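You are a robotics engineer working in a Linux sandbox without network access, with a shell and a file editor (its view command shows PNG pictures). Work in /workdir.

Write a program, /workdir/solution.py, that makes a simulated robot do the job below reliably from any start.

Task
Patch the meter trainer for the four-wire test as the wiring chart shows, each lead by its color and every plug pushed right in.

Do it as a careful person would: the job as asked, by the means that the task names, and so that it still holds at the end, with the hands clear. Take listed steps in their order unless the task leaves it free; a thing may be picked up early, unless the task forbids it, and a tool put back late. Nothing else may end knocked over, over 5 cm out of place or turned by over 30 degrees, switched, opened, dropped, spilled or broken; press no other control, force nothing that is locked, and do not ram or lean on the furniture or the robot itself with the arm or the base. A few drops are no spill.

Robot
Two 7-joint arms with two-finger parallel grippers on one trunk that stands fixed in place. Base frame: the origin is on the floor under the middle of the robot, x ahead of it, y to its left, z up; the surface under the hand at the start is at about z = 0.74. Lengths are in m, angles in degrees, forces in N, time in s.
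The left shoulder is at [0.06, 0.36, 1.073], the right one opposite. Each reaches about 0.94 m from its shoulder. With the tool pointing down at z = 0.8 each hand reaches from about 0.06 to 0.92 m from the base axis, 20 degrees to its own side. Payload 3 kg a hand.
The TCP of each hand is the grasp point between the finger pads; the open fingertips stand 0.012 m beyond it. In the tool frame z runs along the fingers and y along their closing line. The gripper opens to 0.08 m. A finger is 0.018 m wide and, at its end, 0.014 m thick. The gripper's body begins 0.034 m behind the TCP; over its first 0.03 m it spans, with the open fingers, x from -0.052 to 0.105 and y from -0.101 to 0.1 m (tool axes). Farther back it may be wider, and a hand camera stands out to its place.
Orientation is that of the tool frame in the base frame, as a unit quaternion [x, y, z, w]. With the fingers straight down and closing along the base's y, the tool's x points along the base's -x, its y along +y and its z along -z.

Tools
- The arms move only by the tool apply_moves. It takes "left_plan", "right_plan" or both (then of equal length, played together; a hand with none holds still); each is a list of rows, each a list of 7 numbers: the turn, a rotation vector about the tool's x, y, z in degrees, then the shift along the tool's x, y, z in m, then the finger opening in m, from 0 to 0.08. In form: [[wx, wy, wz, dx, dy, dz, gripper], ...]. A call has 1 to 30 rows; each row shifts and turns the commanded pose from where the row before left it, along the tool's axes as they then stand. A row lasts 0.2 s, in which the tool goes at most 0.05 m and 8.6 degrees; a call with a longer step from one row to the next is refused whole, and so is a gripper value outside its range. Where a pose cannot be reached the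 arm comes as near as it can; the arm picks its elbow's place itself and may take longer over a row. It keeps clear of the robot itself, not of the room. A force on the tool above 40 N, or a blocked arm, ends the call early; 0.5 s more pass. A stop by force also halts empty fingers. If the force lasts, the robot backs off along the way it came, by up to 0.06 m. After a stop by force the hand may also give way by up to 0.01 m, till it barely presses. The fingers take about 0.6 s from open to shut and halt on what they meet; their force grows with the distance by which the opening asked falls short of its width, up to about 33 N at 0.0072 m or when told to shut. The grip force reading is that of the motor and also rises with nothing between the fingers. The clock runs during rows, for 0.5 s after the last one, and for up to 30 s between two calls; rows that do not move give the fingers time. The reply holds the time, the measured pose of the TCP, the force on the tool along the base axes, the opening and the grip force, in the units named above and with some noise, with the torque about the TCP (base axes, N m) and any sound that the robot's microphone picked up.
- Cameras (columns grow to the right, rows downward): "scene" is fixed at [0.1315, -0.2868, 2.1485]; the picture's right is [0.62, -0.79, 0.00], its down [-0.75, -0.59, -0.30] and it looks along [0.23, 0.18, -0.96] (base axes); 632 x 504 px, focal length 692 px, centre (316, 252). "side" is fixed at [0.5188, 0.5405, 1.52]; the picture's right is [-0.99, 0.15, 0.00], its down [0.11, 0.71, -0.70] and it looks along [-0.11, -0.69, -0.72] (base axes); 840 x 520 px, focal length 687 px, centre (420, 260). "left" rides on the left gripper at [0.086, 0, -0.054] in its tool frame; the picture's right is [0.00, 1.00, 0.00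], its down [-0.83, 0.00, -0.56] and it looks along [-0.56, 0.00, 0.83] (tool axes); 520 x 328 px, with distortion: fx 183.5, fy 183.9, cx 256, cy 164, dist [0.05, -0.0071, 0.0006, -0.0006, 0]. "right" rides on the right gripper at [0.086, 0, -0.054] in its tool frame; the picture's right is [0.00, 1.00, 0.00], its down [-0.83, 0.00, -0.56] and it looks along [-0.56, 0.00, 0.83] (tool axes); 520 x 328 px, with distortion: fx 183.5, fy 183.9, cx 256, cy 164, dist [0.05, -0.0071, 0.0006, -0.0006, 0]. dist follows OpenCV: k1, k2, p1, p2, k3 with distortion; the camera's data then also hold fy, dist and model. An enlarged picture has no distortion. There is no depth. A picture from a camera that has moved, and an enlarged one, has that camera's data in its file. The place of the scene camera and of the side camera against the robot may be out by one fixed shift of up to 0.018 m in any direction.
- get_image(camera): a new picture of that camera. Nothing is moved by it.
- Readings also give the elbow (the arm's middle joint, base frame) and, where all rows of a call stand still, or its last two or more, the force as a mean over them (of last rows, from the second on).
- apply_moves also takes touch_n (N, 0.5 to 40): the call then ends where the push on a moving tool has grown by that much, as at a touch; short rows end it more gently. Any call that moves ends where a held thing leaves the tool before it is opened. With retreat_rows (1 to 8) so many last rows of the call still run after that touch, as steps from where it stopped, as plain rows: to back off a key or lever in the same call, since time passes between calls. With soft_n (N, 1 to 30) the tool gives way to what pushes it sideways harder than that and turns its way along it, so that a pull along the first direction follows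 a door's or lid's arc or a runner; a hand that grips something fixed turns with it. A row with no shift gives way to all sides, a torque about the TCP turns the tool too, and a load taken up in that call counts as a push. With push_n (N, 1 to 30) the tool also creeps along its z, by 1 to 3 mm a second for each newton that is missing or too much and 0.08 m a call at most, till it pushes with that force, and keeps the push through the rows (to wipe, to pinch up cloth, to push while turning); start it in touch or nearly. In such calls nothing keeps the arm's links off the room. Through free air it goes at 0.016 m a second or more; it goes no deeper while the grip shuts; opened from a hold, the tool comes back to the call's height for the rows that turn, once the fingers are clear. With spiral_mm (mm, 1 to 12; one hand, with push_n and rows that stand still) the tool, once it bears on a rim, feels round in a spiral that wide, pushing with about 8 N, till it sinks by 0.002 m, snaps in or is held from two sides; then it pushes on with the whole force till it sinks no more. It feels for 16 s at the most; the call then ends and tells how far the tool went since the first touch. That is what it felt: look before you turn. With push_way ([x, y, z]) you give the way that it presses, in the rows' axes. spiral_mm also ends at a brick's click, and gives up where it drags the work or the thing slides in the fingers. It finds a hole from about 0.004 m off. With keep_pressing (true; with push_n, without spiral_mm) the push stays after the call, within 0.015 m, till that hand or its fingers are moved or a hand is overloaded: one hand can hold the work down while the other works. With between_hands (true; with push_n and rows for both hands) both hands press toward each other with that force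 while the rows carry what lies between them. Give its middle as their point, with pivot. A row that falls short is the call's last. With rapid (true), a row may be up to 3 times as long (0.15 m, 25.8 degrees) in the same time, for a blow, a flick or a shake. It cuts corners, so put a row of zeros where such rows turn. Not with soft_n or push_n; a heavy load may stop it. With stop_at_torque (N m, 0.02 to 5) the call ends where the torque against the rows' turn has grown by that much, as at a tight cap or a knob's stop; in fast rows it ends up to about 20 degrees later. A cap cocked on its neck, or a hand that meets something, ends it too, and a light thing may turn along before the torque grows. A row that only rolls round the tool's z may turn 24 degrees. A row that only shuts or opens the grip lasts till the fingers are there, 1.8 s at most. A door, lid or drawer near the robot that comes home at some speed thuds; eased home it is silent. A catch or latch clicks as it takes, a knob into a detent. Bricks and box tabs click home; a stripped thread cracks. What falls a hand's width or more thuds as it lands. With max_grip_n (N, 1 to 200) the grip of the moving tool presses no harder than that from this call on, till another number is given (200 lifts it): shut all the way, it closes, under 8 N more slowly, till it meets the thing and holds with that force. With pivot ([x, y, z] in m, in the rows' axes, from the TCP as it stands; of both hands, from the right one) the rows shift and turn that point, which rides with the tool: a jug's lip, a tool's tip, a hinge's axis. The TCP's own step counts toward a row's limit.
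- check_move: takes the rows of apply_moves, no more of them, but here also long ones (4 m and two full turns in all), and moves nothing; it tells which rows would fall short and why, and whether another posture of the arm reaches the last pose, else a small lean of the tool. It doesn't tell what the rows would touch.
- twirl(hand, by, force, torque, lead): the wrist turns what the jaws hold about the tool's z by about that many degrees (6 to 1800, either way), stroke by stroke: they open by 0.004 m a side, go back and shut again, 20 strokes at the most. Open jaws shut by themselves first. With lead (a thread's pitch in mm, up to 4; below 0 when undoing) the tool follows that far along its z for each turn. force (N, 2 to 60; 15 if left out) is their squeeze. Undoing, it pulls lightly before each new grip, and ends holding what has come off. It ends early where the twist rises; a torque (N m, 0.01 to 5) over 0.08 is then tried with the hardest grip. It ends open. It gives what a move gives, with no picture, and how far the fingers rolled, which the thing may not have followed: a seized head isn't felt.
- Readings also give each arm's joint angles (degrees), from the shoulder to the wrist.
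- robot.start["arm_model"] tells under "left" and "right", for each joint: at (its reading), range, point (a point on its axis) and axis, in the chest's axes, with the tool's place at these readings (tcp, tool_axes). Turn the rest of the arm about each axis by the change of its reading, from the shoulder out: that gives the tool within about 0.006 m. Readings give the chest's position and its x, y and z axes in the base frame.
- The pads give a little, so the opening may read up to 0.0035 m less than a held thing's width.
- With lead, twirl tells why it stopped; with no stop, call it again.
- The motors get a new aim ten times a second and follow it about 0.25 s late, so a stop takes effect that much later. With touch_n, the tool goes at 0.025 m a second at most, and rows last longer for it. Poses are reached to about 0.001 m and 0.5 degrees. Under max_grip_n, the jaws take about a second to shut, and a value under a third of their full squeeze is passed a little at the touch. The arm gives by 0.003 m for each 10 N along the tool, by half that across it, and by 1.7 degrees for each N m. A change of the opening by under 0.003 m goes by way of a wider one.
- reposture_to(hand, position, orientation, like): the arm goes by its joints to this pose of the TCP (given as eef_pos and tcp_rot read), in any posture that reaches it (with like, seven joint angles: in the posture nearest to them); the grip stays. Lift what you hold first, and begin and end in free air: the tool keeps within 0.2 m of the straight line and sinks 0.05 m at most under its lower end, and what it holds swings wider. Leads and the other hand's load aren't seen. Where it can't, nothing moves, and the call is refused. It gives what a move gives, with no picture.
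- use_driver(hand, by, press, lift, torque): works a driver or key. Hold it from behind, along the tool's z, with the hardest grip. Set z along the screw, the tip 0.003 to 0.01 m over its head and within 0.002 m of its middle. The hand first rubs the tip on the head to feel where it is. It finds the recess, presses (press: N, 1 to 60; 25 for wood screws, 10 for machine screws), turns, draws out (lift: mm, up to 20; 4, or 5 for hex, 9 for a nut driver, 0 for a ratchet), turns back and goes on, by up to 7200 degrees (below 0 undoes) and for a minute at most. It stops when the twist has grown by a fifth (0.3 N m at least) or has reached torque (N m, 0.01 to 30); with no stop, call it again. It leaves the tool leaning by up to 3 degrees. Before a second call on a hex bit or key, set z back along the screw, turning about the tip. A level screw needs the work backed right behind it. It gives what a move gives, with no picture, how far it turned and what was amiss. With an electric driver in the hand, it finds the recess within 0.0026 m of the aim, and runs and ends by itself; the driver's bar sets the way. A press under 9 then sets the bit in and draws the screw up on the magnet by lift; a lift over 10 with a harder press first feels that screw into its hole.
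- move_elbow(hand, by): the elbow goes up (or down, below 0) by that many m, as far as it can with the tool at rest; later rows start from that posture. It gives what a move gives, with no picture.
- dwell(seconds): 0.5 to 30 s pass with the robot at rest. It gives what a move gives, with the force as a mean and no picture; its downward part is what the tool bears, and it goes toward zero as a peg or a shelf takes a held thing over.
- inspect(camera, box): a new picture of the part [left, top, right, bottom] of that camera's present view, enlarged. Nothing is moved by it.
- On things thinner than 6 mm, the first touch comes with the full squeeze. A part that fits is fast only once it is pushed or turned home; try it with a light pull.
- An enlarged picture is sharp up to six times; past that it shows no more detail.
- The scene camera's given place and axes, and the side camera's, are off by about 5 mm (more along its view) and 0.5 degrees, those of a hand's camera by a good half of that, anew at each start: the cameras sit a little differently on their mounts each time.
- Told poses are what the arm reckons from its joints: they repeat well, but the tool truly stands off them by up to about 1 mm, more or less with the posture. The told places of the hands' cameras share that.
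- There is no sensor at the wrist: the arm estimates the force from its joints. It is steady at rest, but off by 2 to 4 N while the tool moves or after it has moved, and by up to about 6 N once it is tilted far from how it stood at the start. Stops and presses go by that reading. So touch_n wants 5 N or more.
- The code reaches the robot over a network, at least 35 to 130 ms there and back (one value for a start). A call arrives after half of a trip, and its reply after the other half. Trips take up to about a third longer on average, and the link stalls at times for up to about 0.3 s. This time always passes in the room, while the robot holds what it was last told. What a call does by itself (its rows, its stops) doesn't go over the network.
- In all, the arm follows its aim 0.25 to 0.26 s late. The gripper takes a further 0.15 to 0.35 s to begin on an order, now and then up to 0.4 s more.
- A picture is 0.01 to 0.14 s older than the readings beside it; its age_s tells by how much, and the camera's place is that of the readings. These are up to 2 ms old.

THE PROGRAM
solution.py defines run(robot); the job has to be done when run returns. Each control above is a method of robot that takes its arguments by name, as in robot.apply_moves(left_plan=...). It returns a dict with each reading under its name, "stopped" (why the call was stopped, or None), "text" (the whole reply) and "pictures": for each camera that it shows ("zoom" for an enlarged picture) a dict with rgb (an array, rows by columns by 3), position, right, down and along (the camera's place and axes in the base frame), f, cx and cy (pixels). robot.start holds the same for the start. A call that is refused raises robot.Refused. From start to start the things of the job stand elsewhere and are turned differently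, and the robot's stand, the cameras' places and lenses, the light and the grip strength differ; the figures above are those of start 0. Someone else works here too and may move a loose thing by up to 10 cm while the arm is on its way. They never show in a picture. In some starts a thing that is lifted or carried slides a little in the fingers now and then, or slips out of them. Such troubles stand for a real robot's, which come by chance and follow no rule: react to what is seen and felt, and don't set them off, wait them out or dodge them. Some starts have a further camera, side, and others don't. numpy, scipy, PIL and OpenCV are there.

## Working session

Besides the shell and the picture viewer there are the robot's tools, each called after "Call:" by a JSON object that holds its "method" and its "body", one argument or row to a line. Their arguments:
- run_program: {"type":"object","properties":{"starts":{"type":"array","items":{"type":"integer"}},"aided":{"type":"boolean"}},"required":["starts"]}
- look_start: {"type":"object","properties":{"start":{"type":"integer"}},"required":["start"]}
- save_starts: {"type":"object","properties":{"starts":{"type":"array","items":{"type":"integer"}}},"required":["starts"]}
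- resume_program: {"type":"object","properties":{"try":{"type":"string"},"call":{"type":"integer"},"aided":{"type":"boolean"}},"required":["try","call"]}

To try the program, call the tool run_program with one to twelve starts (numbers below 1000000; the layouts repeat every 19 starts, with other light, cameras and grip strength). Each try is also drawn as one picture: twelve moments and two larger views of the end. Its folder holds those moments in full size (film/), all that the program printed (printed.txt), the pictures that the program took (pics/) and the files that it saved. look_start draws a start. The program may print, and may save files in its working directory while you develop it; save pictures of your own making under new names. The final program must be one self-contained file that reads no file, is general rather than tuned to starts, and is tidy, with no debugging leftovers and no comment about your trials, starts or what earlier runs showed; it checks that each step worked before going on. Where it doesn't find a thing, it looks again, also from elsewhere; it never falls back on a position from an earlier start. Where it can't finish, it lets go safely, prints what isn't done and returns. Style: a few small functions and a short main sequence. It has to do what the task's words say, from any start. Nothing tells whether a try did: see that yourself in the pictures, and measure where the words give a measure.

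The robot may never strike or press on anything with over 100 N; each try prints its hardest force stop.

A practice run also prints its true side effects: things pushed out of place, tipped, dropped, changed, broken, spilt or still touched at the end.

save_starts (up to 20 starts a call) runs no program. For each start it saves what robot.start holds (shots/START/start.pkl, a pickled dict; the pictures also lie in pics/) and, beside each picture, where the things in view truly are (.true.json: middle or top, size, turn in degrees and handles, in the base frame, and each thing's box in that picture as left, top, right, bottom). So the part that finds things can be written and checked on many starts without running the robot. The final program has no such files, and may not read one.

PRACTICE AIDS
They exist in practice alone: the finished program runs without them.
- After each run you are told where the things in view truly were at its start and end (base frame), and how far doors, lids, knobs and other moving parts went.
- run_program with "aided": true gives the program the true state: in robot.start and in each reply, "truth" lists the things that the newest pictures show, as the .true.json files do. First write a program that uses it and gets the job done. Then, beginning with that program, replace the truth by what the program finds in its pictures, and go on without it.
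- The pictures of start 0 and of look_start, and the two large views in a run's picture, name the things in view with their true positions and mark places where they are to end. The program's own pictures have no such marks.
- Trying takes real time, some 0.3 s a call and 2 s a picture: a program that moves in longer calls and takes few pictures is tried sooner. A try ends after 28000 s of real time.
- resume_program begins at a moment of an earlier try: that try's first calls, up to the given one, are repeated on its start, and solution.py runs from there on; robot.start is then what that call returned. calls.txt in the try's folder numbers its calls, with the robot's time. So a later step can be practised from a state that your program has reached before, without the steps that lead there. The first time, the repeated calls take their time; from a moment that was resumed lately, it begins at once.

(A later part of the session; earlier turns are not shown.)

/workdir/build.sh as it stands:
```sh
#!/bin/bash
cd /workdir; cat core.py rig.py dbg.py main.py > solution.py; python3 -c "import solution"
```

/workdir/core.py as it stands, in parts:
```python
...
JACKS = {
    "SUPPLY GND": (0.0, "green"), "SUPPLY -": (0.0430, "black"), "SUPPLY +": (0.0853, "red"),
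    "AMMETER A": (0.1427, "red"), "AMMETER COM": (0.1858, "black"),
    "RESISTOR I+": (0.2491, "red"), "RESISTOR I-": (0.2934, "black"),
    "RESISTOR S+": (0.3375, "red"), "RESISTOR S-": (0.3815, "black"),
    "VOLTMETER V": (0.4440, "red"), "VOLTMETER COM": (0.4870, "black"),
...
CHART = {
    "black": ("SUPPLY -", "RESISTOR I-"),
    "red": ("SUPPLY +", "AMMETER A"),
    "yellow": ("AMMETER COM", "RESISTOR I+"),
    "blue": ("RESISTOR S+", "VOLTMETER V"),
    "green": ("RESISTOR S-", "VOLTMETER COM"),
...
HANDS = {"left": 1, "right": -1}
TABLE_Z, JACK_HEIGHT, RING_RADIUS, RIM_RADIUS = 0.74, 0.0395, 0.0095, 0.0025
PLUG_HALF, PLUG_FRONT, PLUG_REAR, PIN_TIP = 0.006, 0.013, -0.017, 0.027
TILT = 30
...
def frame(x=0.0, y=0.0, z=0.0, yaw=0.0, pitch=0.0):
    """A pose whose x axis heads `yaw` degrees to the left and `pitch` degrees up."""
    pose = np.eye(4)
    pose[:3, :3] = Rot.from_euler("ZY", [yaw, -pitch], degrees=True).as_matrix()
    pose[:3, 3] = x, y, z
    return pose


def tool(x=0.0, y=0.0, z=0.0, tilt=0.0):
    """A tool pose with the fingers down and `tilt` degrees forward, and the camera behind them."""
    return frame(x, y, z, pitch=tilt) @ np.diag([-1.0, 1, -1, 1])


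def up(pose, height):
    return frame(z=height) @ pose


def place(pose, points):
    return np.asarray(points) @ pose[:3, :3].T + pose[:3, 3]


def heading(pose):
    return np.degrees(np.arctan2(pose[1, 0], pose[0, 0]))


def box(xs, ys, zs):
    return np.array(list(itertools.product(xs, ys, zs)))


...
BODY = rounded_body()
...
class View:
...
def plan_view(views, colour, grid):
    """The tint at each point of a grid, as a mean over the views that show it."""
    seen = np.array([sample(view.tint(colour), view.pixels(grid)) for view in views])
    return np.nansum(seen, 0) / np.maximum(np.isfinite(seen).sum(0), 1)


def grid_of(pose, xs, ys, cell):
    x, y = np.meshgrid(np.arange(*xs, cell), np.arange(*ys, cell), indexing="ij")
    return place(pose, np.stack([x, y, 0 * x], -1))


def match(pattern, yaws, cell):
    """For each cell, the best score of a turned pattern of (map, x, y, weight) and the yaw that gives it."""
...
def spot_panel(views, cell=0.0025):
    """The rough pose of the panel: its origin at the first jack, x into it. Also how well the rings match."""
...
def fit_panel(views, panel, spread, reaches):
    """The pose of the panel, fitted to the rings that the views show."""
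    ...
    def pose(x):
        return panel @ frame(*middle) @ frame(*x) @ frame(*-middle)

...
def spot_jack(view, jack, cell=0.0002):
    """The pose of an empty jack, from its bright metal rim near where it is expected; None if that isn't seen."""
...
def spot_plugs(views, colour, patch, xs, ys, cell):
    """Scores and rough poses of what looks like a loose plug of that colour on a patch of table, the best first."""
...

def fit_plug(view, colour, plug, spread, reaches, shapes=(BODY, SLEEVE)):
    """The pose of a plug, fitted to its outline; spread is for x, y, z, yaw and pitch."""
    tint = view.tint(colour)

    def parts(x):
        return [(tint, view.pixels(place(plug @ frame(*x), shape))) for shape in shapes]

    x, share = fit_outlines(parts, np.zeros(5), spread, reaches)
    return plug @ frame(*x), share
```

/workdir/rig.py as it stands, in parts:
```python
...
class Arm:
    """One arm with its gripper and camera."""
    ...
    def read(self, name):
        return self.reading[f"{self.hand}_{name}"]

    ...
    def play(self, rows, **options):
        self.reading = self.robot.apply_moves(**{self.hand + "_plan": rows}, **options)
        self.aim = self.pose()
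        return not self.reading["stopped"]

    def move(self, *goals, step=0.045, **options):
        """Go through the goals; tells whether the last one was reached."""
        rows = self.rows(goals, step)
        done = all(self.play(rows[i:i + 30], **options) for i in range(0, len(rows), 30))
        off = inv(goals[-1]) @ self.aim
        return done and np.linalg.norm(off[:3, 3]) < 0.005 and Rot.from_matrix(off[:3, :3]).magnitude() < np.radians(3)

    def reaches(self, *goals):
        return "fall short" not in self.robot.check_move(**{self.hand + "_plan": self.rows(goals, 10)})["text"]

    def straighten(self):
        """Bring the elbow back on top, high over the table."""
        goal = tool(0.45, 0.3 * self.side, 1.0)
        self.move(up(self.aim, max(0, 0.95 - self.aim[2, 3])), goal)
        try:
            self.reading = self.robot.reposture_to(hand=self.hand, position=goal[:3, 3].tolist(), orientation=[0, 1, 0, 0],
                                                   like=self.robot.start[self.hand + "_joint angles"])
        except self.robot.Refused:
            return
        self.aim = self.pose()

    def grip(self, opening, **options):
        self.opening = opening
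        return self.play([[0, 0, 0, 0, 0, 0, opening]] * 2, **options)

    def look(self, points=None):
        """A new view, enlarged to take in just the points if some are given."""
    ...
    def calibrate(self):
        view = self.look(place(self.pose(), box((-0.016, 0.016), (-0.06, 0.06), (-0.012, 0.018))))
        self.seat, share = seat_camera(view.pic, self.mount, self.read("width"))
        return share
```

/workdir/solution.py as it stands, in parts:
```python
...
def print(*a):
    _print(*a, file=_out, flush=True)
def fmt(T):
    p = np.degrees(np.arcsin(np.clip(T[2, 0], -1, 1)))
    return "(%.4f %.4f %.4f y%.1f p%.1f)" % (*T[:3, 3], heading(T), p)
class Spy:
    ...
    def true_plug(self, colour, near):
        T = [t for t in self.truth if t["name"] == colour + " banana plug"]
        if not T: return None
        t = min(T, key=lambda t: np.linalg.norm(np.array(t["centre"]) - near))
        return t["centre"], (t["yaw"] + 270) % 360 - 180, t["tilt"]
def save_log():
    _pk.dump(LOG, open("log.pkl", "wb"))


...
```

```bash
cd /workdir; python3 - <<'E'
s=open('core.py').read()
a=s.index('def fit_plug')
s=s[:a]+'''def clutter(views, grid, colours=CHART):
    """How much each point of the grid is taken up by leads of these colours."""
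    return np.clip(2.5 * np.max([plan_view(views, c, grid) for c in colours], 0) - 0.85, 0, 1)


def spot_cable(view, colour, table, near, cell=0.001):
    """The pose of a stretch of that cable close to `near` that the fingers can take on its own; None if there is none."""
    grid = grid_of(frame(*near, heading(table)), (-0.12, 0.12), (-0.12, 0.12), cell)
    own, any_lead = clutter([view], grid, [colour]), clutter([view], grid)
    line = [(own, x, 0, 1 / 7) for x in np.linspace(-0.012, 0.012, 7)]
    room = [(any_lead, x, side * y, -1 / 15) for x in (-0.009, 0, 0.009) for side in (1, -1)
            for y in np.linspace(0.006, 0.026, 6)]
    score, yaws = match(line + room, range(-90, 90, 10), cell)
    depth = -place(inv(table), grid)[..., 0]
    score[(depth < 0.055 + 0.08 * np.abs(np.sin(np.radians(yaws)))) | (depth > 0.3)] = 0
    far = np.linalg.norm(grid - near, axis=2)
    best = np.unravel_index(np.where((score > 0.3) & (far < 0.09), score - 10 * far, -9).argmax(), far.shape)
    print("cable", round(float(score[best]), 2), round(far[best], 3), yaws[best])  # DBG
    return frame(*grid[best], heading(table) + yaws[best]) if score[best] > 0.3 and far[best] < 0.09 else None


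'''+s[a:]
open('core.py','w').write(s)
E
cat > main.py <<'E'


# ---------------------------------------------------------------- where the arms go

GRIP = tool(-0.007, 0, 0.0133, TILT)
COLOUR_OF = {name: colour for colour, names in CHART.items() for name in names}


def jack_of(panel, name):
    return panel @ frame(y=-JACKS[name][0])


def table_of(panel):
    """The panel's pose, lowered to the axis of a plug that lies on the table."""
    return panel @ frame(z=PLUG_HALF - JACK_HEIGHT)


def hover(panel, point):
    """The tool pose from which the camera looks straight down on a point."""
    return frame(*point, heading(panel)) @ tool(0.045, 0, 0.16, -10)


def rise(arm, height=0.92):
    if arm.aim[2, 3] < height - 0.01:
        arm.move(up(arm.aim, height - arm.aim[2, 3]))


def park(arm):
    if arm.aim[1, 3] * arm.side < 0.53:
        rise(arm)
        arm.move(tool(0.45, 0.55 * arm.side, 1.0))


def call_up(arms, *path):
    """An arm that can go along the path, with the other one out of its way; None if neither can."""
    def stretch(arm):
        far = max(np.hypot(pose[0, 3] - 0.06, pose[1, 3] - 0.36 * arm.side) for pose in path)
        return max(far, 0.7) + 0.1 * far + 0.05 * (arm.aim[1, 3] * arm.side > 0.53)

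    for arm in sorted(arms, key=stretch):
        if stretch(arm) > 1.05:
            break
        park(arms[arm is arms[0]])
        if arm.reaches(*path) or arm.straighten() and arm.reaches(*path):
            return arm
    return None


def carry_path(panel, plug, jack, partner):
    """Poses of a plug from the table, over the other leads, to just in front of its jack."""
    start = inv(panel) @ plug
    x, z = min(start[0, 3] - 0.02, -0.11), 0.1
    if partner is not None:
        far = max(np.linalg.norm((partner - p)[:2, 3]) for p in (plug, jack @ frame(-0.11)))
        z = np.sqrt(np.clip(0.3 ** 2 - far ** 2, 0.05 ** 2, 0.18 ** 2))
    return [plug @ frame(-0.02, 0, 0.035), panel @ frame(x, start[1, 3], z), jack @ frame(x, 0, z),
            jack @ frame(-0.06, 0, 0.02), jack @ frame(-PIN_TIP - 0.02, 0, -0.016)]


# ---------------------------------------------------------------- choosing the next plug

def find_panel(arms):
    """Calibrate the hand cameras and find the panel; None if it is not seen."""
    for x, y, z in ((0.43, 0.22, 0.97), (0.5, 0.18, 1.0), (0.38, 0.3, 1.02)):
        views = []
        for arm in arms:
            arm.move(tool(x, y * arm.side, z, 20))
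            arm.calibrate()
            views.append(arm.look())
        panel, score = spot_panel(views)
        panel, share = fit_panel(views, panel, [0.01, 0.01, 1e-5, 2], (3, 2))
        print("panel", fmt(panel), round(float(score), 2), round(share, 2))  # DBG
        if score > 0.2 and share > 0.5:
            return panel
    return None


def survey(arms, panel, shift):
    """Two enlarged views that take in the table in front of the panel."""
    arm = min(arms, key=lambda a: a.aim[1, 3] * a.side)
    table = table_of(panel)
    park(arms[arm is arms[0]])
    rise(arm)
    arm.move(table @ tool(-0.13, 0.06 * arm.side - 0.25 + shift, 0.3, -22))
    return [arm.look(place(table, box((-0.32, 0), ys, (0,)))) for ys in ((0.18, -0.3), (-0.26, -0.74))]


def failures_at(failures, plug):
    return sum(np.linalg.norm((plug - other)[:3, 3]) < 0.012 for other in failures)


def loose_plugs(views, panel, filled, failures):
    """Colours and rough poses of the plugs that are not in yet: those clearly seen, or else the likeliest."""
    found = []
    for colour, names in CHART.items():
        missing = len(set(names) - filled)
        if missing:
            seen = spot_plugs(views, colour, table_of(panel), (-0.32, -0.015), (-0.72, 0.16), 0.0015)
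            seen = [(score - 0.08 * failures_at(failures, plug), colour, plug) for score, plug in seen]
            found += sorted(seen, key=lambda c: -c[0])[:missing]
    print("loose", " ".join("%s%.2f@%.0f/%.0f/%.0f" % (c[:3], s, *(-100 * (inv(panel) @ p)[1::-1, 3]), heading(p)) for s, c, p in found))  # DBG
    best = max((score for score, _, _ in found), default=0)
    return [(colour, plug) for score, colour, plug in found if score >= min(1.0, best)]


def choose(panel, plugs, filled):
    """The plug and jack to begin with, of the order in which the fewest plugs get buried under other leads."""
    local = [inv(panel) @ plug for _, plug in plugs]
    spots = [(-pose[1, 3], -pose[0, 3]) for pose in local]

    def cost(i, name, moved, taken):
        colour, (s, depth) = plugs[i][0], spots[i]
        total = 2 * abs(s - JACKS[name][0])
        total += sum(3 for k, pose in enumerate(local) if k != i and k not in moved
                     and (np.abs((inv_local[i] @ pose[:, 3])[:2]) < (0.035, 0.028)).all())
        for lead, names in CHART.items():
            ends = [JACKS[n][0] for n in names if n in taken]
            total += sum(np.interp(depth, (0.05, 0.08, 0.22), (4, 2, 0.5)) * np.exp(-((s - end) / 0.028) ** 2) for end in ends)
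            lying = [spots[k][0] for k in range(len(plugs)) if plugs[k][0] == lead and k not in moved and k != i]
            if lead == colour:
                total += sum(20 * max(0, abs(JACKS[name][0] - other) - 0.26) for other in lying)
            elif ends:
                total += 0.5 * len(ends) * (min(ends + lying) < s < max(ends + lying)) + 0.15 * len(lying)
        return total

    inv_local = [inv(pose) for pose in local]

    @functools.cache
    def best(moved, taken):
        moves = [(i, name) for i in range(len(plugs)) if i not in moved for name in CHART[plugs[i][0]] if name not in taken]
        return min(((cost(i, name, moved, taken) + best(moved | {i}, taken | {name})[0], i, name) for i, name in moves),
                   default=(0,))

    total, i, name = best(frozenset(), frozenset(filled))
    return plugs[i][1], name


# ---------------------------------------------------------------- handling a plug

def measure(view, colour, rough):
    """The exact pose of the plug that lies near the rough one; None if there is no plug."""
    fits = [fit_plug(view, colour, plug @ frame(shift), [0.005, 0.005, 0.001, 10, 4], (8, 5, 3, 3))
            for _, plug in spot_plugs([view], colour, rough, (-0.02, 0.02), (-0.02, 0.02), 0.001)[:2] for shift in (0, 0.003)]
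    plug, share = max(fits, key=lambda fit: fit[1], default=(None, 0))
    plug is None or print("plug", colour, fmt(plug), round(share, 2), SPY.true_plug(colour, plug[:3, 3]))  # DBG
    return plug if share > 0.35 else None


def squared_up(panel, plug):
    """The plug's pose, turned no further from the panel's axis than leaves room for the hand."""
    local = inv(panel) @ plug
    limit = np.degrees(np.arcsin(np.clip((-local[0, 3] - 0.01) / 0.12, 0, 1)))
    return table_of(panel) @ frame(*local[:2, 3], 0, np.clip(heading(local), -limit, limit))


def landing(view, plug, cell=0.001):
    """A shift from the plug to where the shut fingers come down clear of cables that hang over it."""
    grid = grid_of(plug @ frame(z=0.012), (-0.08, 0.03), (-0.07, 0.07), cell)
    x, y, _ = np.moveaxis(place(inv(plug), grid), -1, 0)
    taken = clutter([view], grid) * (np.abs(y) > np.interp(x, (-0.08, -0.03, -0.02, 0.016, 0.02), (0.008, 0.005, 0.009, 0.009, -1)))
    shifts = [(dx, dy) for dx in (0, -0.015, -0.03) for dy in np.arange(-0.045, 0.046, 0.005)]
    costs = [taken[(np.abs(x - dx + 0.011) < 0.018) & (np.abs(y - dy) < 0.018)].mean() + 1.5 * np.hypot(1.5 * dx, dy)
             for dx, dy in shifts]
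    print("landing", np.round(shifts[np.argmin(costs)], 3), round(min(costs), 3), round(costs[9], 3))  # DBG
    return frame(*shifts[np.argmin(costs)])


def pick(arm, plug, shift, opening):
    """Come down shut beside the plug, brush across to it, and grip it; tells whether it is held."""
    arm.opening = 0.0
    grasp, beside = plug @ GRIP, plug @ shift @ GRIP
    if not arm.move(up(beside, 0.13), up(beside, 0.045)):
        return False
    if not arm.move(up(beside, 0.011), up(grasp, 0.011), step=0.008, touch_n=8):
        return False
    arm.grip(opening)
    arm.move(grasp, step=0.004, touch_n=6)
    if arm.aim[2, 3] < grasp[2, 3] + 0.002:
        arm.grip(0.0)
        if 0.009 < arm.read("width") < 0.0128:
            return True
    arm.grip(opening)
    return False


def push_in(arm, jack, hold):
    """Push the held plug along the jack's axis; how deep its pin then is."""
    arm.move(jack @ frame(0.008 - PLUG_FRONT) @ hold, step=0.004, touch_n=22)
    print("depth", round(1000 * ((inv(jack) @ arm.aim @ inv(hold))[0, 3] + PIN_TIP), 1))  # DBG
    if "snap" not in arm.reading["text"]:
        arm.play([[0] * 7] * 2, push_n=25, spiral_mm=4, push_way=hold[0, :3].tolist())
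        print("depth", round(1000 * ((inv(jack) @ arm.aim @ inv(hold))[0, 3] + PIN_TIP), 1))  # DBG
    return (inv(jack) @ arm.aim @ inv(hold))[0, 3] + PIN_TIP


def insert(arm, colour, jack):
    """Line the held plug up with the jack by sight and push it in; tells whether it went in."""
    for _ in range(3):
        view = arm.look(place(jack, box((0,), (-0.04, 0.04), (-0.05, 0.02))))
        tcp = view.told @ arm.mount
        held, share = fit_plug(view, colour, tcp @ inv(GRIP), [0.001, 0.0005, 0.001, 1, 2], (10, 5, 3), [BODY])
        seen, score = spot_jack(view, jack)
        print("held", fmt(inv(tcp @ inv(GRIP)) @ held), round(share, 2), "prior", fmt(tcp @ inv(GRIP)), SPY.true_plug(colour, held[:3, 3]), "jack", fmt(inv(jack) @ seen), round(float(score), 2))  # DBG
        if arm.read("width") < 0.008 or share < 0.15:
            return False
        target, hold = seen if score > 0.6 else jack, inv(held) @ tcp if share > 0.4 else GRIP
        if not arm.move(target @ frame(-PIN_TIP - 0.005) @ hold, step=0.02):
            return False
        if push_in(arm, target, hold) > 0.005:
            return True
        arm.move(arm.aim @ inv(hold) @ frame(-0.015) @ hold, jack @ frame(-PIN_TIP - 0.02, 0, -0.016) @ GRIP, step=0.02)
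    return False


def let_go(arm):
    arm.grip(0.022)
    arm.move(arm.aim @ frame(z=-0.04))
    rise(arm)


def put_down(arm, panel):
    """Lay whatever the hand still holds on the table, and go clear of it."""
    if arm.read("width") > 0.002:
        spot = table_of(panel) @ frame(-0.11, (inv(panel) @ arm.aim)[1, 3]) @ GRIP
        arm.move(up(spot, 0.05))
        arm.move(up(spot, 0.004), step=0.008, touch_n=8)
    let_go(arm)


def draw_out(arms, panel, views, colour, plug, partner, length):
    """Take the cable behind a plug that cannot be gripped, and lay the plug on a free spot, facing the panel."""
    table = table_of(panel)
    near = place(plug, (-length, 0, -0.003))
    arm = call_up(arms, hover(panel, near))
    if arm is None:
        return
    arm.move(hover(panel, near))
    cable = spot_cable(arm.look(near + box((-0.09, 0.09), (-0.11, 0.11), (0,))), colour, table, near)
    if cable is None:
        return
    way = (plug - cable)[:2, 3]
    length, lead = np.linalg.norm(way), frame(*cable[:3, 3], np.degrees(np.arctan2(way[1], way[0])))
    ys = np.arange(-0.62, 0.03, 0.01)
    home = (inv(panel) @ (plug if partner is None else partner))[1, 3]
    costs = [clutter(views, grid_of(table @ frame(y=y), (-0.17, -0.04), (-0.04, 0.04), 0.002)).mean() + 3 * (y - home) ** 2 for y in ys]
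    turn = heading(inv(panel) @ lead)
    goal = table @ frame(-0.12, ys[np.argmin(costs)], -0.003, turn - np.clip(turn, -100, 100)) @ frame(-length)
    grasp = inv(lead) @ cable @ tool(z=0.0098)
    lift = [lead @ frame(length * (1 - np.cos(a)), 0, length * np.sin(a) + 0.02) @ grasp for a in (0.3, 0.8)]
    across = [pose @ frame(length / 2, 0, length + 0.06) @ grasp for pose in (lead, goal @ frame(0.03))]
    lay = [goal @ frame(length * (1 - np.cos(a)) + 0.03, 0, length * np.sin(a)) @ grasp for a in (0.8, 0.3)] + [up(goal @ grasp, 0.004)]
    start = lead @ grasp
    print("draw", fmt(cable), "->", fmt(goal), round(length, 3))  # DBG
    arm = call_up(arms, up(start, 0.12), start, *lift, *across, *lay)
    if arm is None:
        return
    arm.opening = 0.0
    arm.move(up(start, 0.12), up(start, 0.012))
    arm.grip(0.02)
    arm.move(start, step=0.003, touch_n=6)
    arm.grip(0.0)
    if arm.read("width") > 0.0015:
        arm.move(*lift, *across, *lay, step=0.025)
    arm.grip(0.022)
    rise(arm)


def plug_in(arms, panel, rough, name, partner):
    """Pick up the plug that lies near `rough` and put it into the named jack; tells whether it went in."""
    colour, jack = COLOUR_OF[name], jack_of(panel, name)
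    plug = squared_up(panel, rough)
    path = [plug, *carry_path(panel, plug, jack, partner), jack @ frame(-PLUG_FRONT)]
    arm = call_up(arms, hover(panel, rough[:3, 3]), up(plug @ GRIP, 0.13), *(pose @ GRIP for pose in path))
    if arm is None or not arm.move(hover(panel, rough[:3, 3])):
        return False
    view = arm.look(place(rough, box((-0.075, 0.04), (-0.065, 0.065), (0.012,))))
    lying = measure(view, colour, rough)
    if lying is None:
        return False
    plug = squared_up(panel, lying)
    askew = abs(heading(inv(plug) @ lying))
    if askew > 35:
        return False
    if not pick(arm, plug, landing(view, plug), 0.02 + 0.04 * np.sin(np.radians(askew))):
        let_go(arm)
        return False
    path = [pose @ GRIP for pose in carry_path(panel, plug, jack, partner)]
    if arm.move(path[0], step=0.015) and arm.move(*path[1:], step=0.035) and insert(arm, colour, jack):
        let_go(arm)
        return True
    put_down(arm, panel)
    return False


def standoff(arm, panel, name):
    """How far the plug in the named jack stands out from its seat; None if there is no plug of the right colour."""
    seat = jack_of(panel, name) @ frame(-PLUG_FRONT)
    arm.move(hover(panel, seat[:3, 3]))
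    view = arm.look(place(seat, box((-0.045, 0.02), (-0.075, 0.075), (0,))))
    seat = jack_of(fit_panel([view], panel, [0.002, 0.002, 1e-5, 0.01], (6, 3, 2))[0], name) @ frame(-PLUG_FRONT)
    fits = [fit_plug(view, COLOUR_OF[name], seat @ frame(-out), [0.003, 0.0005, 0.0003, 1, 1], (6, 3, 2)) for out in (0, 0.005, 0.01)]
    plug, share = max(fits, key=lambda fit: fit[1])
    print("seat", name, fmt(inv(seat) @ plug), round(share, 2), "ref", fmt(inv(jack_of(panel, name)) @ seat), SPY.true_plug(COLOUR_OF[name], seat[:3, 3]))  # DBG
    return -(inv(seat) @ plug)[0, 3] if share > 0.3 else None


def seated(arms, panel, name):
    """Look at the plug in the named jack and push it home if it stands out; tells whether it is right in."""
    jack = jack_of(panel, name)
    home = jack @ frame(-PLUG_FRONT) @ GRIP
    arm = call_up(arms, hover(panel, place(jack, (-PLUG_FRONT, 0, 0))), home @ frame(z=-0.1), home)
    for _ in range(3):
        out = arm and standoff(arm, panel, name)
        if out is None or out < 0.002:
            return out is not None
        grasp = jack @ frame(-PLUG_FRONT - out - 0.001) @ GRIP
        arm.opening = 0.022
        arm.move(up(grasp, 0.12), grasp @ frame(z=-0.04))
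        arm.move(grasp, step=0.008, touch_n=8)
        arm.grip(0.0)
        push_in(arm, jack, GRIP)
        let_go(arm)
    return False


# ---------------------------------------------------------------- the job

def patch(arms, panel, filled):
    """Put the loose plugs into their jacks, one by one, noting the jacks in `filled`."""
    failures = []
    for attempt in range(18):
        if len(filled) == len(COLOUR_OF):
            return
        views = survey(arms, panel, 0.06 * (len(failures) % 3 - 1) * bool(failures))
        plugs = loose_plugs(views, panel, filled, failures)
        if not plugs:
            failures.append(panel)
            continue
        plug, name = choose(panel, plugs, filled)
        colour, tries = COLOUR_OF[name], failures_at(failures, plug)
        partner = next((jack_of(panel, other) for other in CHART[colour] if other in filled), None)
        print("-----", attempt, colour, name, fmt(plug), tries)  # DBG
        if tries % 2:
            draw_out(arms, panel, views, colour, plug, partner, 0.06 + 0.04 * (tries // 2 % 3))
        elif plug_in(arms, panel, plug, name, partner) and seated(arms, panel, name):
            filled.add(name)
            print("DONE", name)  # DBG
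            continue
        failures.append(plug)


def run(robot):
    global SPY  # DBG
    SPY = robot = Spy(robot)  # DBG
    arms, filled = [Arm(robot, hand) for hand in HANDS], set()
    try:  # DBG
        panel = find_panel(arms)
        patch(arms, panel, filled)
        for arm in arms:
            park(arm)
        robot.get_image(camera="scene")  # DBG
        print("END", len(filled), sorted(set(COLOUR_OF) - filled))  # DBG
    finally:  # DBG
        save_log()  # DBG
E
python3 - <<'E'
s=open('/workdir/rig.py').read()
s=s.replace('''        except self.robot.Refused:
            return
        self.aim = self.pose()
''','''        except self.robot.Refused:
            return False
        self.aim = self.pose()
        return True
''').replace("step=0.045, **options","step=0.049, **options")
s=s.replace('''        self.reading = self.robot.apply_moves(**{self.hand + "_plan": rows}, **options)''','''        self.reading = self.robot.apply_moves(**{self.hand + "_plan": rows}, **options)''')
s=s.replace('''        view = self.look(place(self.pose(), box((-0.016''','''        view = self.look(place(self.pose(), box((-0.016''')
open('/workdir/rig.py','w').write(s)
E
./build.sh; cat > tmp/o4.py <<'E'
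import sys,pickle,time; sys.path.insert(0,'/workdir')
from solution import *
import solution
LAY=pickle.load(open('tmp/lay.pkl','rb'))
for n in range(19):
    if n==6: continue
    x,y,P=LAY[n]; panel=frame(x,y,0.7795)
    plugs=[(c,table_of(panel)@frame(-d,-s,0,yaw)) for c in P for s,d,yaw in P[c]]
    filled=set(); out=[]; t0=time.time()
    while plugs:
        p,name=choose(panel,plugs,filled); filled.add(name)
        out.append('%s%.0f>%.0f'%(COLOUR_OF[name][:3],-100*(inv(panel)@p)[1,3],100*JACKS[name][0])); plugs=[q for q in plugs if q[1] is not p]
    print(n,' '.join(out),'%.0fs'%(time.time()-t0))
E
python3 tmp/o4.py
```

```text
0 red34>14 red40>9 blu53>34 blu58>44 gre23>49 gre29>38 bla18>29 yel-1>25 yel5>19 bla12>4 3s
1 red35>14 red40>9 blu44>34 blu50>44 gre22>49 gre28>38 bla18>29 yel1>25 yel5>19 bla12>4 3s
2 bla12>4 red34>14 red39>9 blu48>34 blu53>44 gre22>49 gre28>38 bla18>29 yel-5>19 yel0>25 3s
3 bla11>4 red38>14 red32>9 blu44>34 blu50>44 gre22>49 gre28>38 bla17>29 yel-2>25 yel4>19 3s
4 bla12>4 red37>9 red31>14 blu44>34 blu50>44 gre21>49 gre27>38 bla18>29 yel5>25 yel-0>19 3s
5 gre21>49 gre27>38 yel-4>19 yel2>25 bla15>4 red32>14 bla9>29 red37>9 blu52>34 blu58>44 3s
7 bla15>29 bla9>4 red42>14 red36>9 gre31>38 blu46>34 blu51>44 gre25>49 yel-6>25 yel0>19 3s
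8 bla13>4 red26>14 red33>9 blu43>34 blu49>44 gre22>49 gre28>38 bla19>29 yel-1>25 yel4>19 3s
9 blu46>44 gre22>49 gre28>38 bla19>29 yel7>19 bla25>4 yel12>25 red33>14 red39>9 blu52>34 3s
10 bla15>29 bla9>4 red43>14 red37>9 blu51>34 blu56>44 gre20>49 gre25>38 yel-2>25 yel4>19 3s
11 red39>14 red34>9 blu48>34 blu53>44 gre17>49 gre23>38 bla20>29 yel-2>25 yel4>19 bla13>4 3s
12 bla11>4 red42>14 red36>9 blu46>34 blu52>44 gre23>49 gre28>38 bla16>29 yel-6>19 yel-0>25 3s
13 bla14>4 red31>14 bla8>29 red37>9 blu44>34 blu50>44 gre20>49 gre26>38 yel-6>19 yel-0>25 3s
14 red31>14 red36>9 blu45>34 blu51>44 gre19>49 gre25>38 bla18>29 yel5>25 yel-1>19 bla12>4 3s
15 bla10>4 red31>14 red37>9 blu45>34 blu51>44 gre21>49 gre27>38 bla15>29 yel-5>19 yel1>25 3s
16 blu50>44 gre22>38 gre16>49 bla16>29 yel-2>25 yel4>19 bla10>4 red41>14 red35>9 blu55>34 3s
17 blu43>34 blu49>44 gre22>49 gre27>38 yel-1>25 yel5>19 bla13>29 bla8>4 red38>14 red32>9 3s
18 bla12>4 red37>14 red33>9 blu41>34 blu48>44 gre23>49 gre29>38 bla7>29 yel-5>19 yel1>25 3s
```

```bash
cd /workdir; sed -i 's/total = 2 \* abs(s - JACKS\[name\]\[0\])/total = 12 * (s - JACKS[name][0]) ** 2/' main.py; ./build.sh; python3 tmp/o4.py | cut -c1-110 | head -18
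```

```text
0 red40>14 red34>9 blu53>34 blu58>44 gre29>49 gre23>38 bla18>29 yel5>25 yel-1>19 bla12>4 3s
1 red40>14 red35>9 blu44>34 blu50>44 gre22>38 gre28>49 bla18>29 yel5>25 yel1>19 bla12>4 3s
2 bla12>4 red39>14 red34>9 blu48>34 blu53>44 gre22>38 gre28>49 bla18>29 yel-5>19 yel0>25 3s
3 bla11>4 red38>14 red32>9 blu44>34 blu50>44 gre22>38 gre28>49 bla17>29 yel-2>19 yel4>25 3s
4 bla12>4 red37>14 red31>9 blu44>34 blu50>44 gre21>38 gre27>49 bla18>29 yel5>25 yel-0>19 3s
5 gre21>38 gre27>49 bla15>29 yel-4>19 yel2>25 bla9>4 red37>14 red32>9 blu52>34 blu58>44 3s
7 bla15>29 bla9>4 red42>14 red36>9 gre31>38 blu46>34 blu51>44 gre25>49 yel-6>19 yel0>25 3s
8 bla13>4 red26>9 red33>14 blu43>34 blu49>44 gre22>38 gre28>49 bla19>29 yel-1>19 yel4>25 3s
9 blu46>44 gre22>38 gre28>49 bla19>29 yel7>19 bla25>4 yel12>25 red39>14 red33>9 blu52>34 3s
10 bla15>29 bla9>4 red43>14 red37>9 blu51>34 blu56>44 gre20>38 gre25>49 yel-2>19 yel4>25 3s
11 red39>14 red34>9 blu48>34 blu53>44 gre17>38 gre23>49 bla20>29 yel-2>19 yel4>25 bla13>4 3s
12 bla11>4 red42>14 red36>9 blu46>34 blu52>44 gre28>49 gre23>38 bla16>29 yel-6>19 yel-0>25 3s
13 bla14>4 red31>14 bla8>29 red37>9 blu44>34 blu50>44 gre20>38 gre26>49 yel-6>19 yel-0>25 3s
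14 red36>14 red31>9 blu45>34 blu51>44 gre19>38 gre25>49 bla18>29 yel5>25 yel-1>19 bla12>4 3s
15 bla10>4 red37>14 red31>9 blu45>34 blu51>44 gre21>38 gre27>49 bla15>29 yel-5>19 yel1>25 3s
16 blu50>44 gre16>38 gre22>49 bla16>29 yel-2>19 yel4>25 bla10>4 red41>14 red35>9 blu55>34 3s
17 blu43>34 blu49>44 gre22>38 gre27>49 yel5>25 yel-1>19 bla13>29 bla8>4 red38>14 red32>9 3s
18 bla12>4 red37>14 red33>9 blu41>34 blu48>44 gre29>49 gre23>38 bla7>29 yel-5>19 yel1>25 3s
```

Call:
{"method": "run_program", "body": {
  "starts": [20,21,24,28,30,35],
  "aided": true
}}

```text
start 20: the program ran to its end; ended at 428 s after 337 calls; force stops 0; side effects: none; picture: runs/016_start20/film.png
truly, at the start (base frame, m): black patch lead middle [0.442, 0.007, 0.742]; black banana plug middle [0.561, 0.054, 0.746], turned -82.0 degrees; black banana plug middle [0.569, -0.006, 0.746], turned -82.0 degrees; red patch lead middle [0.408, -0.132, 0.743]; red banana plug middle [0.527, -0.179, 0.746], turned -126.0 degrees; red banana plug middle [0.492, -0.227, 0.746], turned -126.0 degrees; yellow patch lead middle [0.441, 0.216, 0.742]; yellow banana plug middle [0.558, 0.166, 0.746], turned -127.0 degrees; yellow banana plug middle [0.522, 0.118, 0.746], turned -127.0 degrees; blue patch lead middle [0.435, -0.284, 0.742]; blue banana plug middle [0.561, -0.265, 0.746], turned -95.0 degrees; blue banana plug middle [0.556, -0.324, 0.746], turned -95.0 degrees; green patch lead middle [0.379, -0.073, 0.743]; green banana plug middle [0.505, -0.05, 0.746], turned -93.0 degrees; green banana plug middle [0.501, -0.11, 0.746], turned -94.0 degrees
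truly, at the end (base frame, m): black patch lead middle [0.444, -0.044, 0.746]; black banana plug middle [0.561, 0.051, 0.746], turned -62.0 degrees; black banana plug middle [0.56, -0.131, 0.747], turned -106.0 degrees; red patch lead middle [0.532, -0.017, 0.763]; red banana plug middle [0.602, 0.086, 0.78], turned 99.0 degrees; red banana plug middle [0.602, 0.029, 0.78], turned -90.0 degrees; yellow patch lead middle [0.485, -0.018, 0.759]; yellow banana plug middle [0.602, -0.014, 0.78], turned -90.0 degrees; yellow banana plug middle [0.602, -0.077, 0.78], turned -90.0 degrees; blue patch lead middle [0.483, -0.217, 0.754]; blue banana plug middle [0.602, -0.165, 0.78], turned -90.0 degrees; blue banana plug middle [0.602, -0.271, 0.78], turned -90.0 degrees; green patch lead middle [0.532, -0.192, 0.765]; green banana plug middle [0.602, -0.209, 0.78], turned -141.0 degrees; green banana plug middle [0.602, -0.314, 0.78], turned 90.0 degrees; feeder deck middle [0.68, 0.645, 0.759], turned -90.0 degrees

start 21: the program ran to its end; ended at 610 s after 376 calls; force stops 1, the hardest at 45 N; side effects: none; picture: runs/016_start21/film.png
truly, at the start (base frame, m): black patch lead middle [0.48, -0.043, 0.742]; black banana plug middle [0.601, -0.003, 0.746], turned -85.0 degrees; black banana plug middle [0.606, -0.063, 0.746], turned -85.0 degrees; red patch lead middle [0.468, -0.29, 0.744]; red banana plug middle [0.571, -0.214, 0.746], turned -67.0 degrees; red banana plug middle [0.594, -0.27, 0.746], turned -67.0 degrees; yellow patch lead middle [0.441, 0.089, 0.742]; yellow banana plug middle [0.538, 0.172, 0.746], turned -63.0 degrees; yellow banana plug middle [0.565, 0.118, 0.746], turned -63.0 degrees; blue patch lead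 middle [0.469, -0.303, 0.744]; blue banana plug middle [0.583, -0.357, 0.746], turned -128.0 degrees; blue banana plug middle [0.547, -0.405, 0.746], turned -133.0 degrees; green patch lead middle [0.44, -0.136, 0.742]; green banana plug middle [0.563, -0.102, 0.746], turned -88.0 degrees; green banana plug middle [0.565, -0.162, 0.746], turned -88.0 degrees
truly, at the end (base frame, m): black patch lead middle [0.511, 0.03, 0.752]; black banana plug middle [0.652, 0.078, 0.78], turned -91.0 degrees; black banana plug middle [0.607, -0.061, 0.746], turned -104.0 degrees; red patch lead middle [0.54, 0.015, 0.764]; red banana plug middle [0.651, 0.036, 0.78], turned 95.0 degrees; red banana plug middle [0.651, -0.021, 0.78], turned -91.0 degrees; yellow patch lead middle [0.441, 0.089, 0.742]; yellow banana plug middle [0.538, 0.172, 0.746], turned -63.0 degrees; yellow banana plug middle [0.565, 0.118, 0.746], turned -63.0 degrees; blue patch lead middle [0.54, -0.257, 0.76]; blue banana plug middle [0.651, -0.215, 0.78], turned -89.0 degrees; blue banana plug middle [0.652, -0.321, 0.78], turned -123.0 degrees; green patch lead middle [0.502, -0.252, 0.77]; green banana plug middle [0.651, -0.259, 0.78], turned -89.0 degrees; green banana plug middle [0.57, -0.17, 0.746], turned 106.0 degrees; feeder deck middle [0.73, 0.595, 0.759], turned -90.0 degrees

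start 24: the program ran to its end; ended at 326 s after 235 calls; force stops 0; side effects: none; picture: runs/016_start24/film.png
truly, at the start (base frame, m): black patch lead middle [0.436, -0.049, 0.742]; black banana plug middle [0.537, 0.028, 0.746], turned -66.0 degrees; black banana plug middle [0.561, -0.027, 0.746], turned -66.0 degrees; red patch lead middle [0.403, -0.261, 0.742]; red banana plug middle [0.511, -0.193, 0.746], turned -71.0 degrees; red banana plug middle [0.53, -0.249, 0.746], turned -71.0 degrees; yellow patch lead middle [0.408, 0.074, 0.742]; yellow banana plug middle [0.503, 0.159, 0.746], turned -62.0 degrees; yellow banana plug middle [0.532, 0.106, 0.746], turned -62.0 degrees; blue patch lead middle [0.477, -0.374, 0.742]; blue banana plug middle [0.601, -0.401, 0.746], turned -116.0 degrees; blue banana plug middle [0.575, -0.455, 0.746], turned -116.0 degrees; green patch lead middle [0.494, -0.124, 0.742]; green banana plug middle [0.616, -0.085, 0.746], turned -86.0 degrees; green banana plug middle [0.619, -0.145, 0.746], turned -86.0 degrees; wiring chart middle [0.944, -0.087, 0.921], turned -79.0 degrees
truly, at the end (base frame, m): black patch lead middle [0.547, -0.049, 0.757]; black banana plug middle [0.652, 0.078, 0.78], turned -90.0 degrees; black banana plug middle [0.652, -0.171, 0.78], turned -90.0 degrees; red patch lead middle [0.536, 0.019, 0.768]; red banana plug middle [0.652, 0.036, 0.78], turned 33.0 degrees; red banana plug middle [0.652, -0.021, 0.78], turned -90.0 degrees; yellow patch lead middle [0.538, -0.084, 0.769]; yellow banana plug middle [0.652, -0.064, 0.78], turned -90.0 degrees; yellow banana plug middle [0.652, -0.127, 0.78], turned -87.0 degrees; blue patch lead middle [0.531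, -0.259, 0.76]; blue banana plug middle [0.652, -0.215, 0.78], turned -90.0 degrees; blue banana plug middle [0.652, -0.321, 0.78], turned -90.0 degrees; green patch lead middle [0.542, -0.316, 0.767]; green banana plug middle [0.652, -0.259, 0.78], turned -90.0 degrees; green banana plug middle [0.652, -0.364, 0.78], turned 162.0 degrees; feeder deck middle [0.73, 0.595, 0.759], turned -90.0 degrees

start 28: the program ran to its end; ended at 451 s after 333 calls; force stops 0; side effects: none; picture: runs/016_start28/film.png
truly, at the start (base frame, m): black patch lead middle [0.529, 0.057, 0.742]; black banana plug middle [0.652, 0.087, 0.746], turned -90.0 degrees; black banana plug middle [0.653, 0.027, 0.746], turned -90.0 degrees; red patch lead middle [0.483, -0.037, 0.742]; red banana plug middle [0.607, -0.06, 0.746], turned -108.0 degrees; red banana plug middle [0.585, -0.115, 0.746], turned -115.0 degrees; yellow patch lead middle [0.54, 0.232, 0.742]; yellow banana plug middle [0.663, 0.2, 0.746], turned -118.0 degrees; yellow banana plug middle [0.635, 0.147, 0.746], turned -118.0 degrees; blue patch lead middle [0.543, -0.223, 0.742]; blue banana plug middle [0.667, -0.192, 0.746], turned -90.0 degrees; blue banana plug middle [0.667, -0.252, 0.746], turned -90.0 degrees; green patch lead middle [0.518, 0.027, 0.744]; green banana plug middle [0.642, 0.055, 0.746], turned -90.0 degrees; green banana plug middle [0.641, -0.005, 0.746], turned -91.0 degrees
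truly, at the end (base frame, m): black patch lead middle [0.596, 0.104, 0.758]; black banana plug middle [0.702, 0.228, 0.78], turned -90.0 degrees; black banana plug middle [0.702, -0.021, 0.78], turned -90.0 degrees; red patch lead middle [0.592, 0.175, 0.762]; red banana plug middle [0.702, 0.186, 0.78], turned 90.0 degrees; red banana plug middle [0.702, 0.129, 0.78], turned 90.0 degrees; yellow patch lead middle [0.586, 0.05, 0.762]; yellow banana plug middle [0.702, 0.023, 0.78], turned -90.0 degrees; yellow banana plug middle [0.702, 0.086, 0.78], turned 72.0 degrees; blue patch lead middle [0.593, -0.141, 0.761]; blue banana plug middle [0.702, -0.171, 0.78], turned -90.0 degrees; blue banana plug middle [0.702, -0.065, 0.78], turned -90.0 degrees; green patch lead middle [0.592, -0.154, 0.758]; green banana plug middle [0.702, -0.109, 0.78], turned 90.0 degrees; green banana plug middle [0.702, -0.214, 0.78], turned -90.0 degrees

start 30: the program ran to its end; ended at 835 s after 460 calls; force stops 1, the hardest at 43 N; side effects: none; picture: runs/016_start30/film.png
truly, at the start (base frame, m): black patch lead middle [0.447, 0.128, 0.743]; black banana plug middle [0.579, 0.139, 0.746], turned -100.0 degrees; black banana plug middle [0.559, 0.075, 0.746], turned -95.0 degrees; red patch lead middle [0.551, -0.15, 0.742]; red banana plug middle [0.643, -0.066, 0.746], turned -56.0 degrees; red banana plug middle [0.677, -0.116, 0.746], turned -56.0 degrees; yellow patch lead middle [0.475, 0.227, 0.742]; yellow banana plug middle [0.583, 0.294, 0.746], turned -71.0 degrees; yellow banana plug middle [0.603, 0.237, 0.746], turned -71.0 degrees; blue patch lead middle [0.474, -0.29, 0.742]; blue banana plug middle [0.57, -0.206, 0.746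], turned -63.0 degrees; blue banana plug middle [0.598, -0.259, 0.746], turned -63.0 degrees; green patch lead middle [0.521, 0.07, 0.742]; green banana plug middle [0.638, 0.103, 0.746], turned -94.0 degrees; green banana plug middle [0.65, 0.043, 0.746], turned -89.0 degrees; wiring chart middle [0.955, -0.067, 0.921], turned -91.0 degrees
truly, at the end (base frame, m): black patch lead middle [0.562, -0.028, 0.753]; black banana plug middle [0.702, -0.021, 0.78], turned -90.0 degrees; black banana plug middle [0.6, 0.049, 0.747], turned -10.0 degrees; red patch lead middle [0.585, 0.168, 0.77]; red banana plug middle [0.702, 0.186, 0.78], turned 90.0 degrees; red banana plug middle [0.702, 0.13, 0.779], turned -91.0 degrees; yellow patch lead middle [0.475, 0.227, 0.742]; yellow banana plug middle [0.583, 0.294, 0.746], turned -71.0 degrees; yellow banana plug middle [0.603, 0.237, 0.746], turned -71.0 degrees; blue patch lead middle [0.59, -0.104, 0.759]; blue banana plug middle [0.701, -0.065, 0.78], turned -90.0 degrees; blue banana plug middle [0.702, -0.171, 0.78], turned -96.0 degrees; green patch lead middle [0.583, -0.037, 0.762]; green banana plug middle [0.701, -0.109, 0.78], turned -90.0 degrees; green banana plug middle [0.625, -0.109, 0.751], turned 149.0 degrees

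start 35: the program ran to its end; ended at 522 s after 348 calls; force stops 1, the hardest at 40 N; side effects: none; picture: runs/016_start35/film.png
truly, at the start (base frame, m): black patch lead middle [0.406, 0.08, 0.745]; black banana plug middle [0.533, 0.069, 0.746], turned -108.0 degrees; black banana plug middle [0.513, 0.012, 0.746], turned -109.0 degrees; red patch lead middle [0.427, -0.239, 0.742]; red banana plug middle [0.539, -0.178, 0.746], turned -75.0 degrees; red banana plug middle [0.555, -0.236, 0.746], turned -75.0 degrees; yellow patch lead middle [0.474, 0.101, 0.742]; yellow banana plug middle [0.571, 0.189, 0.746], turned -63.0 degrees; yellow banana plug middle [0.595, 0.133, 0.746], turned -60.0 degrees; blue patch lead middle [0.495, -0.376, 0.742]; blue banana plug middle [0.611, -0.323, 0.746], turned -79.0 degrees; blue banana plug middle [0.623, -0.382, 0.746], turned -79.0 degrees; green patch lead middle [0.468, 0.008, 0.743]; green banana plug middle [0.591, 0.007, 0.746], turned -101.0 degrees; green banana plug middle [0.585, -0.049, 0.746], turned -106.0 degrees; wiring chart middle [0.943, -0.077, 0.921], turned -77.0 degrees
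truly, at the end (base frame, m): black patch lead middle [0.431, -0.06, 0.743]; black banana plug middle [0.527, 0.06, 0.746], turned -56.0 degrees; black banana plug middle [0.561, -0.114, 0.747], turned -85.0 degrees; red patch lead middle [0.515, -0.074, 0.758]; red banana plug middle [0.564, -0.232, 0.746], turned 44.0 degrees; red banana plug middle [0.652, 0.029, 0.78], turned -90.0 degrees; yellow patch lead middle [0.511, 0.005, 0.758]; yellow banana plug middle [0.651, -0.014, 0.78], turned -91.0 degrees; yellow banana plug middle [0.59, -0.016, 0.749], turned 149.0 degrees; blue patch lead middle [0.517, -0.317, 0.751]; blue banana plug middle [0.652, -0.271, 0.78], turned -91.0 degrees; blue banana plug middle [0.623, -0.381, 0.746], turned -91.0 degrees; green patch lead middle [0.552, -0.129, 0.755]; green banana plug middle [0.651, -0.209, 0.78], turned -90.0 degrees; green banana plug middle [0.586, -0.218, 0.746], turned -146.0 degrees; feeder deck middle [0.73, 0.645, 0.759], turned -90.0 degrees
```

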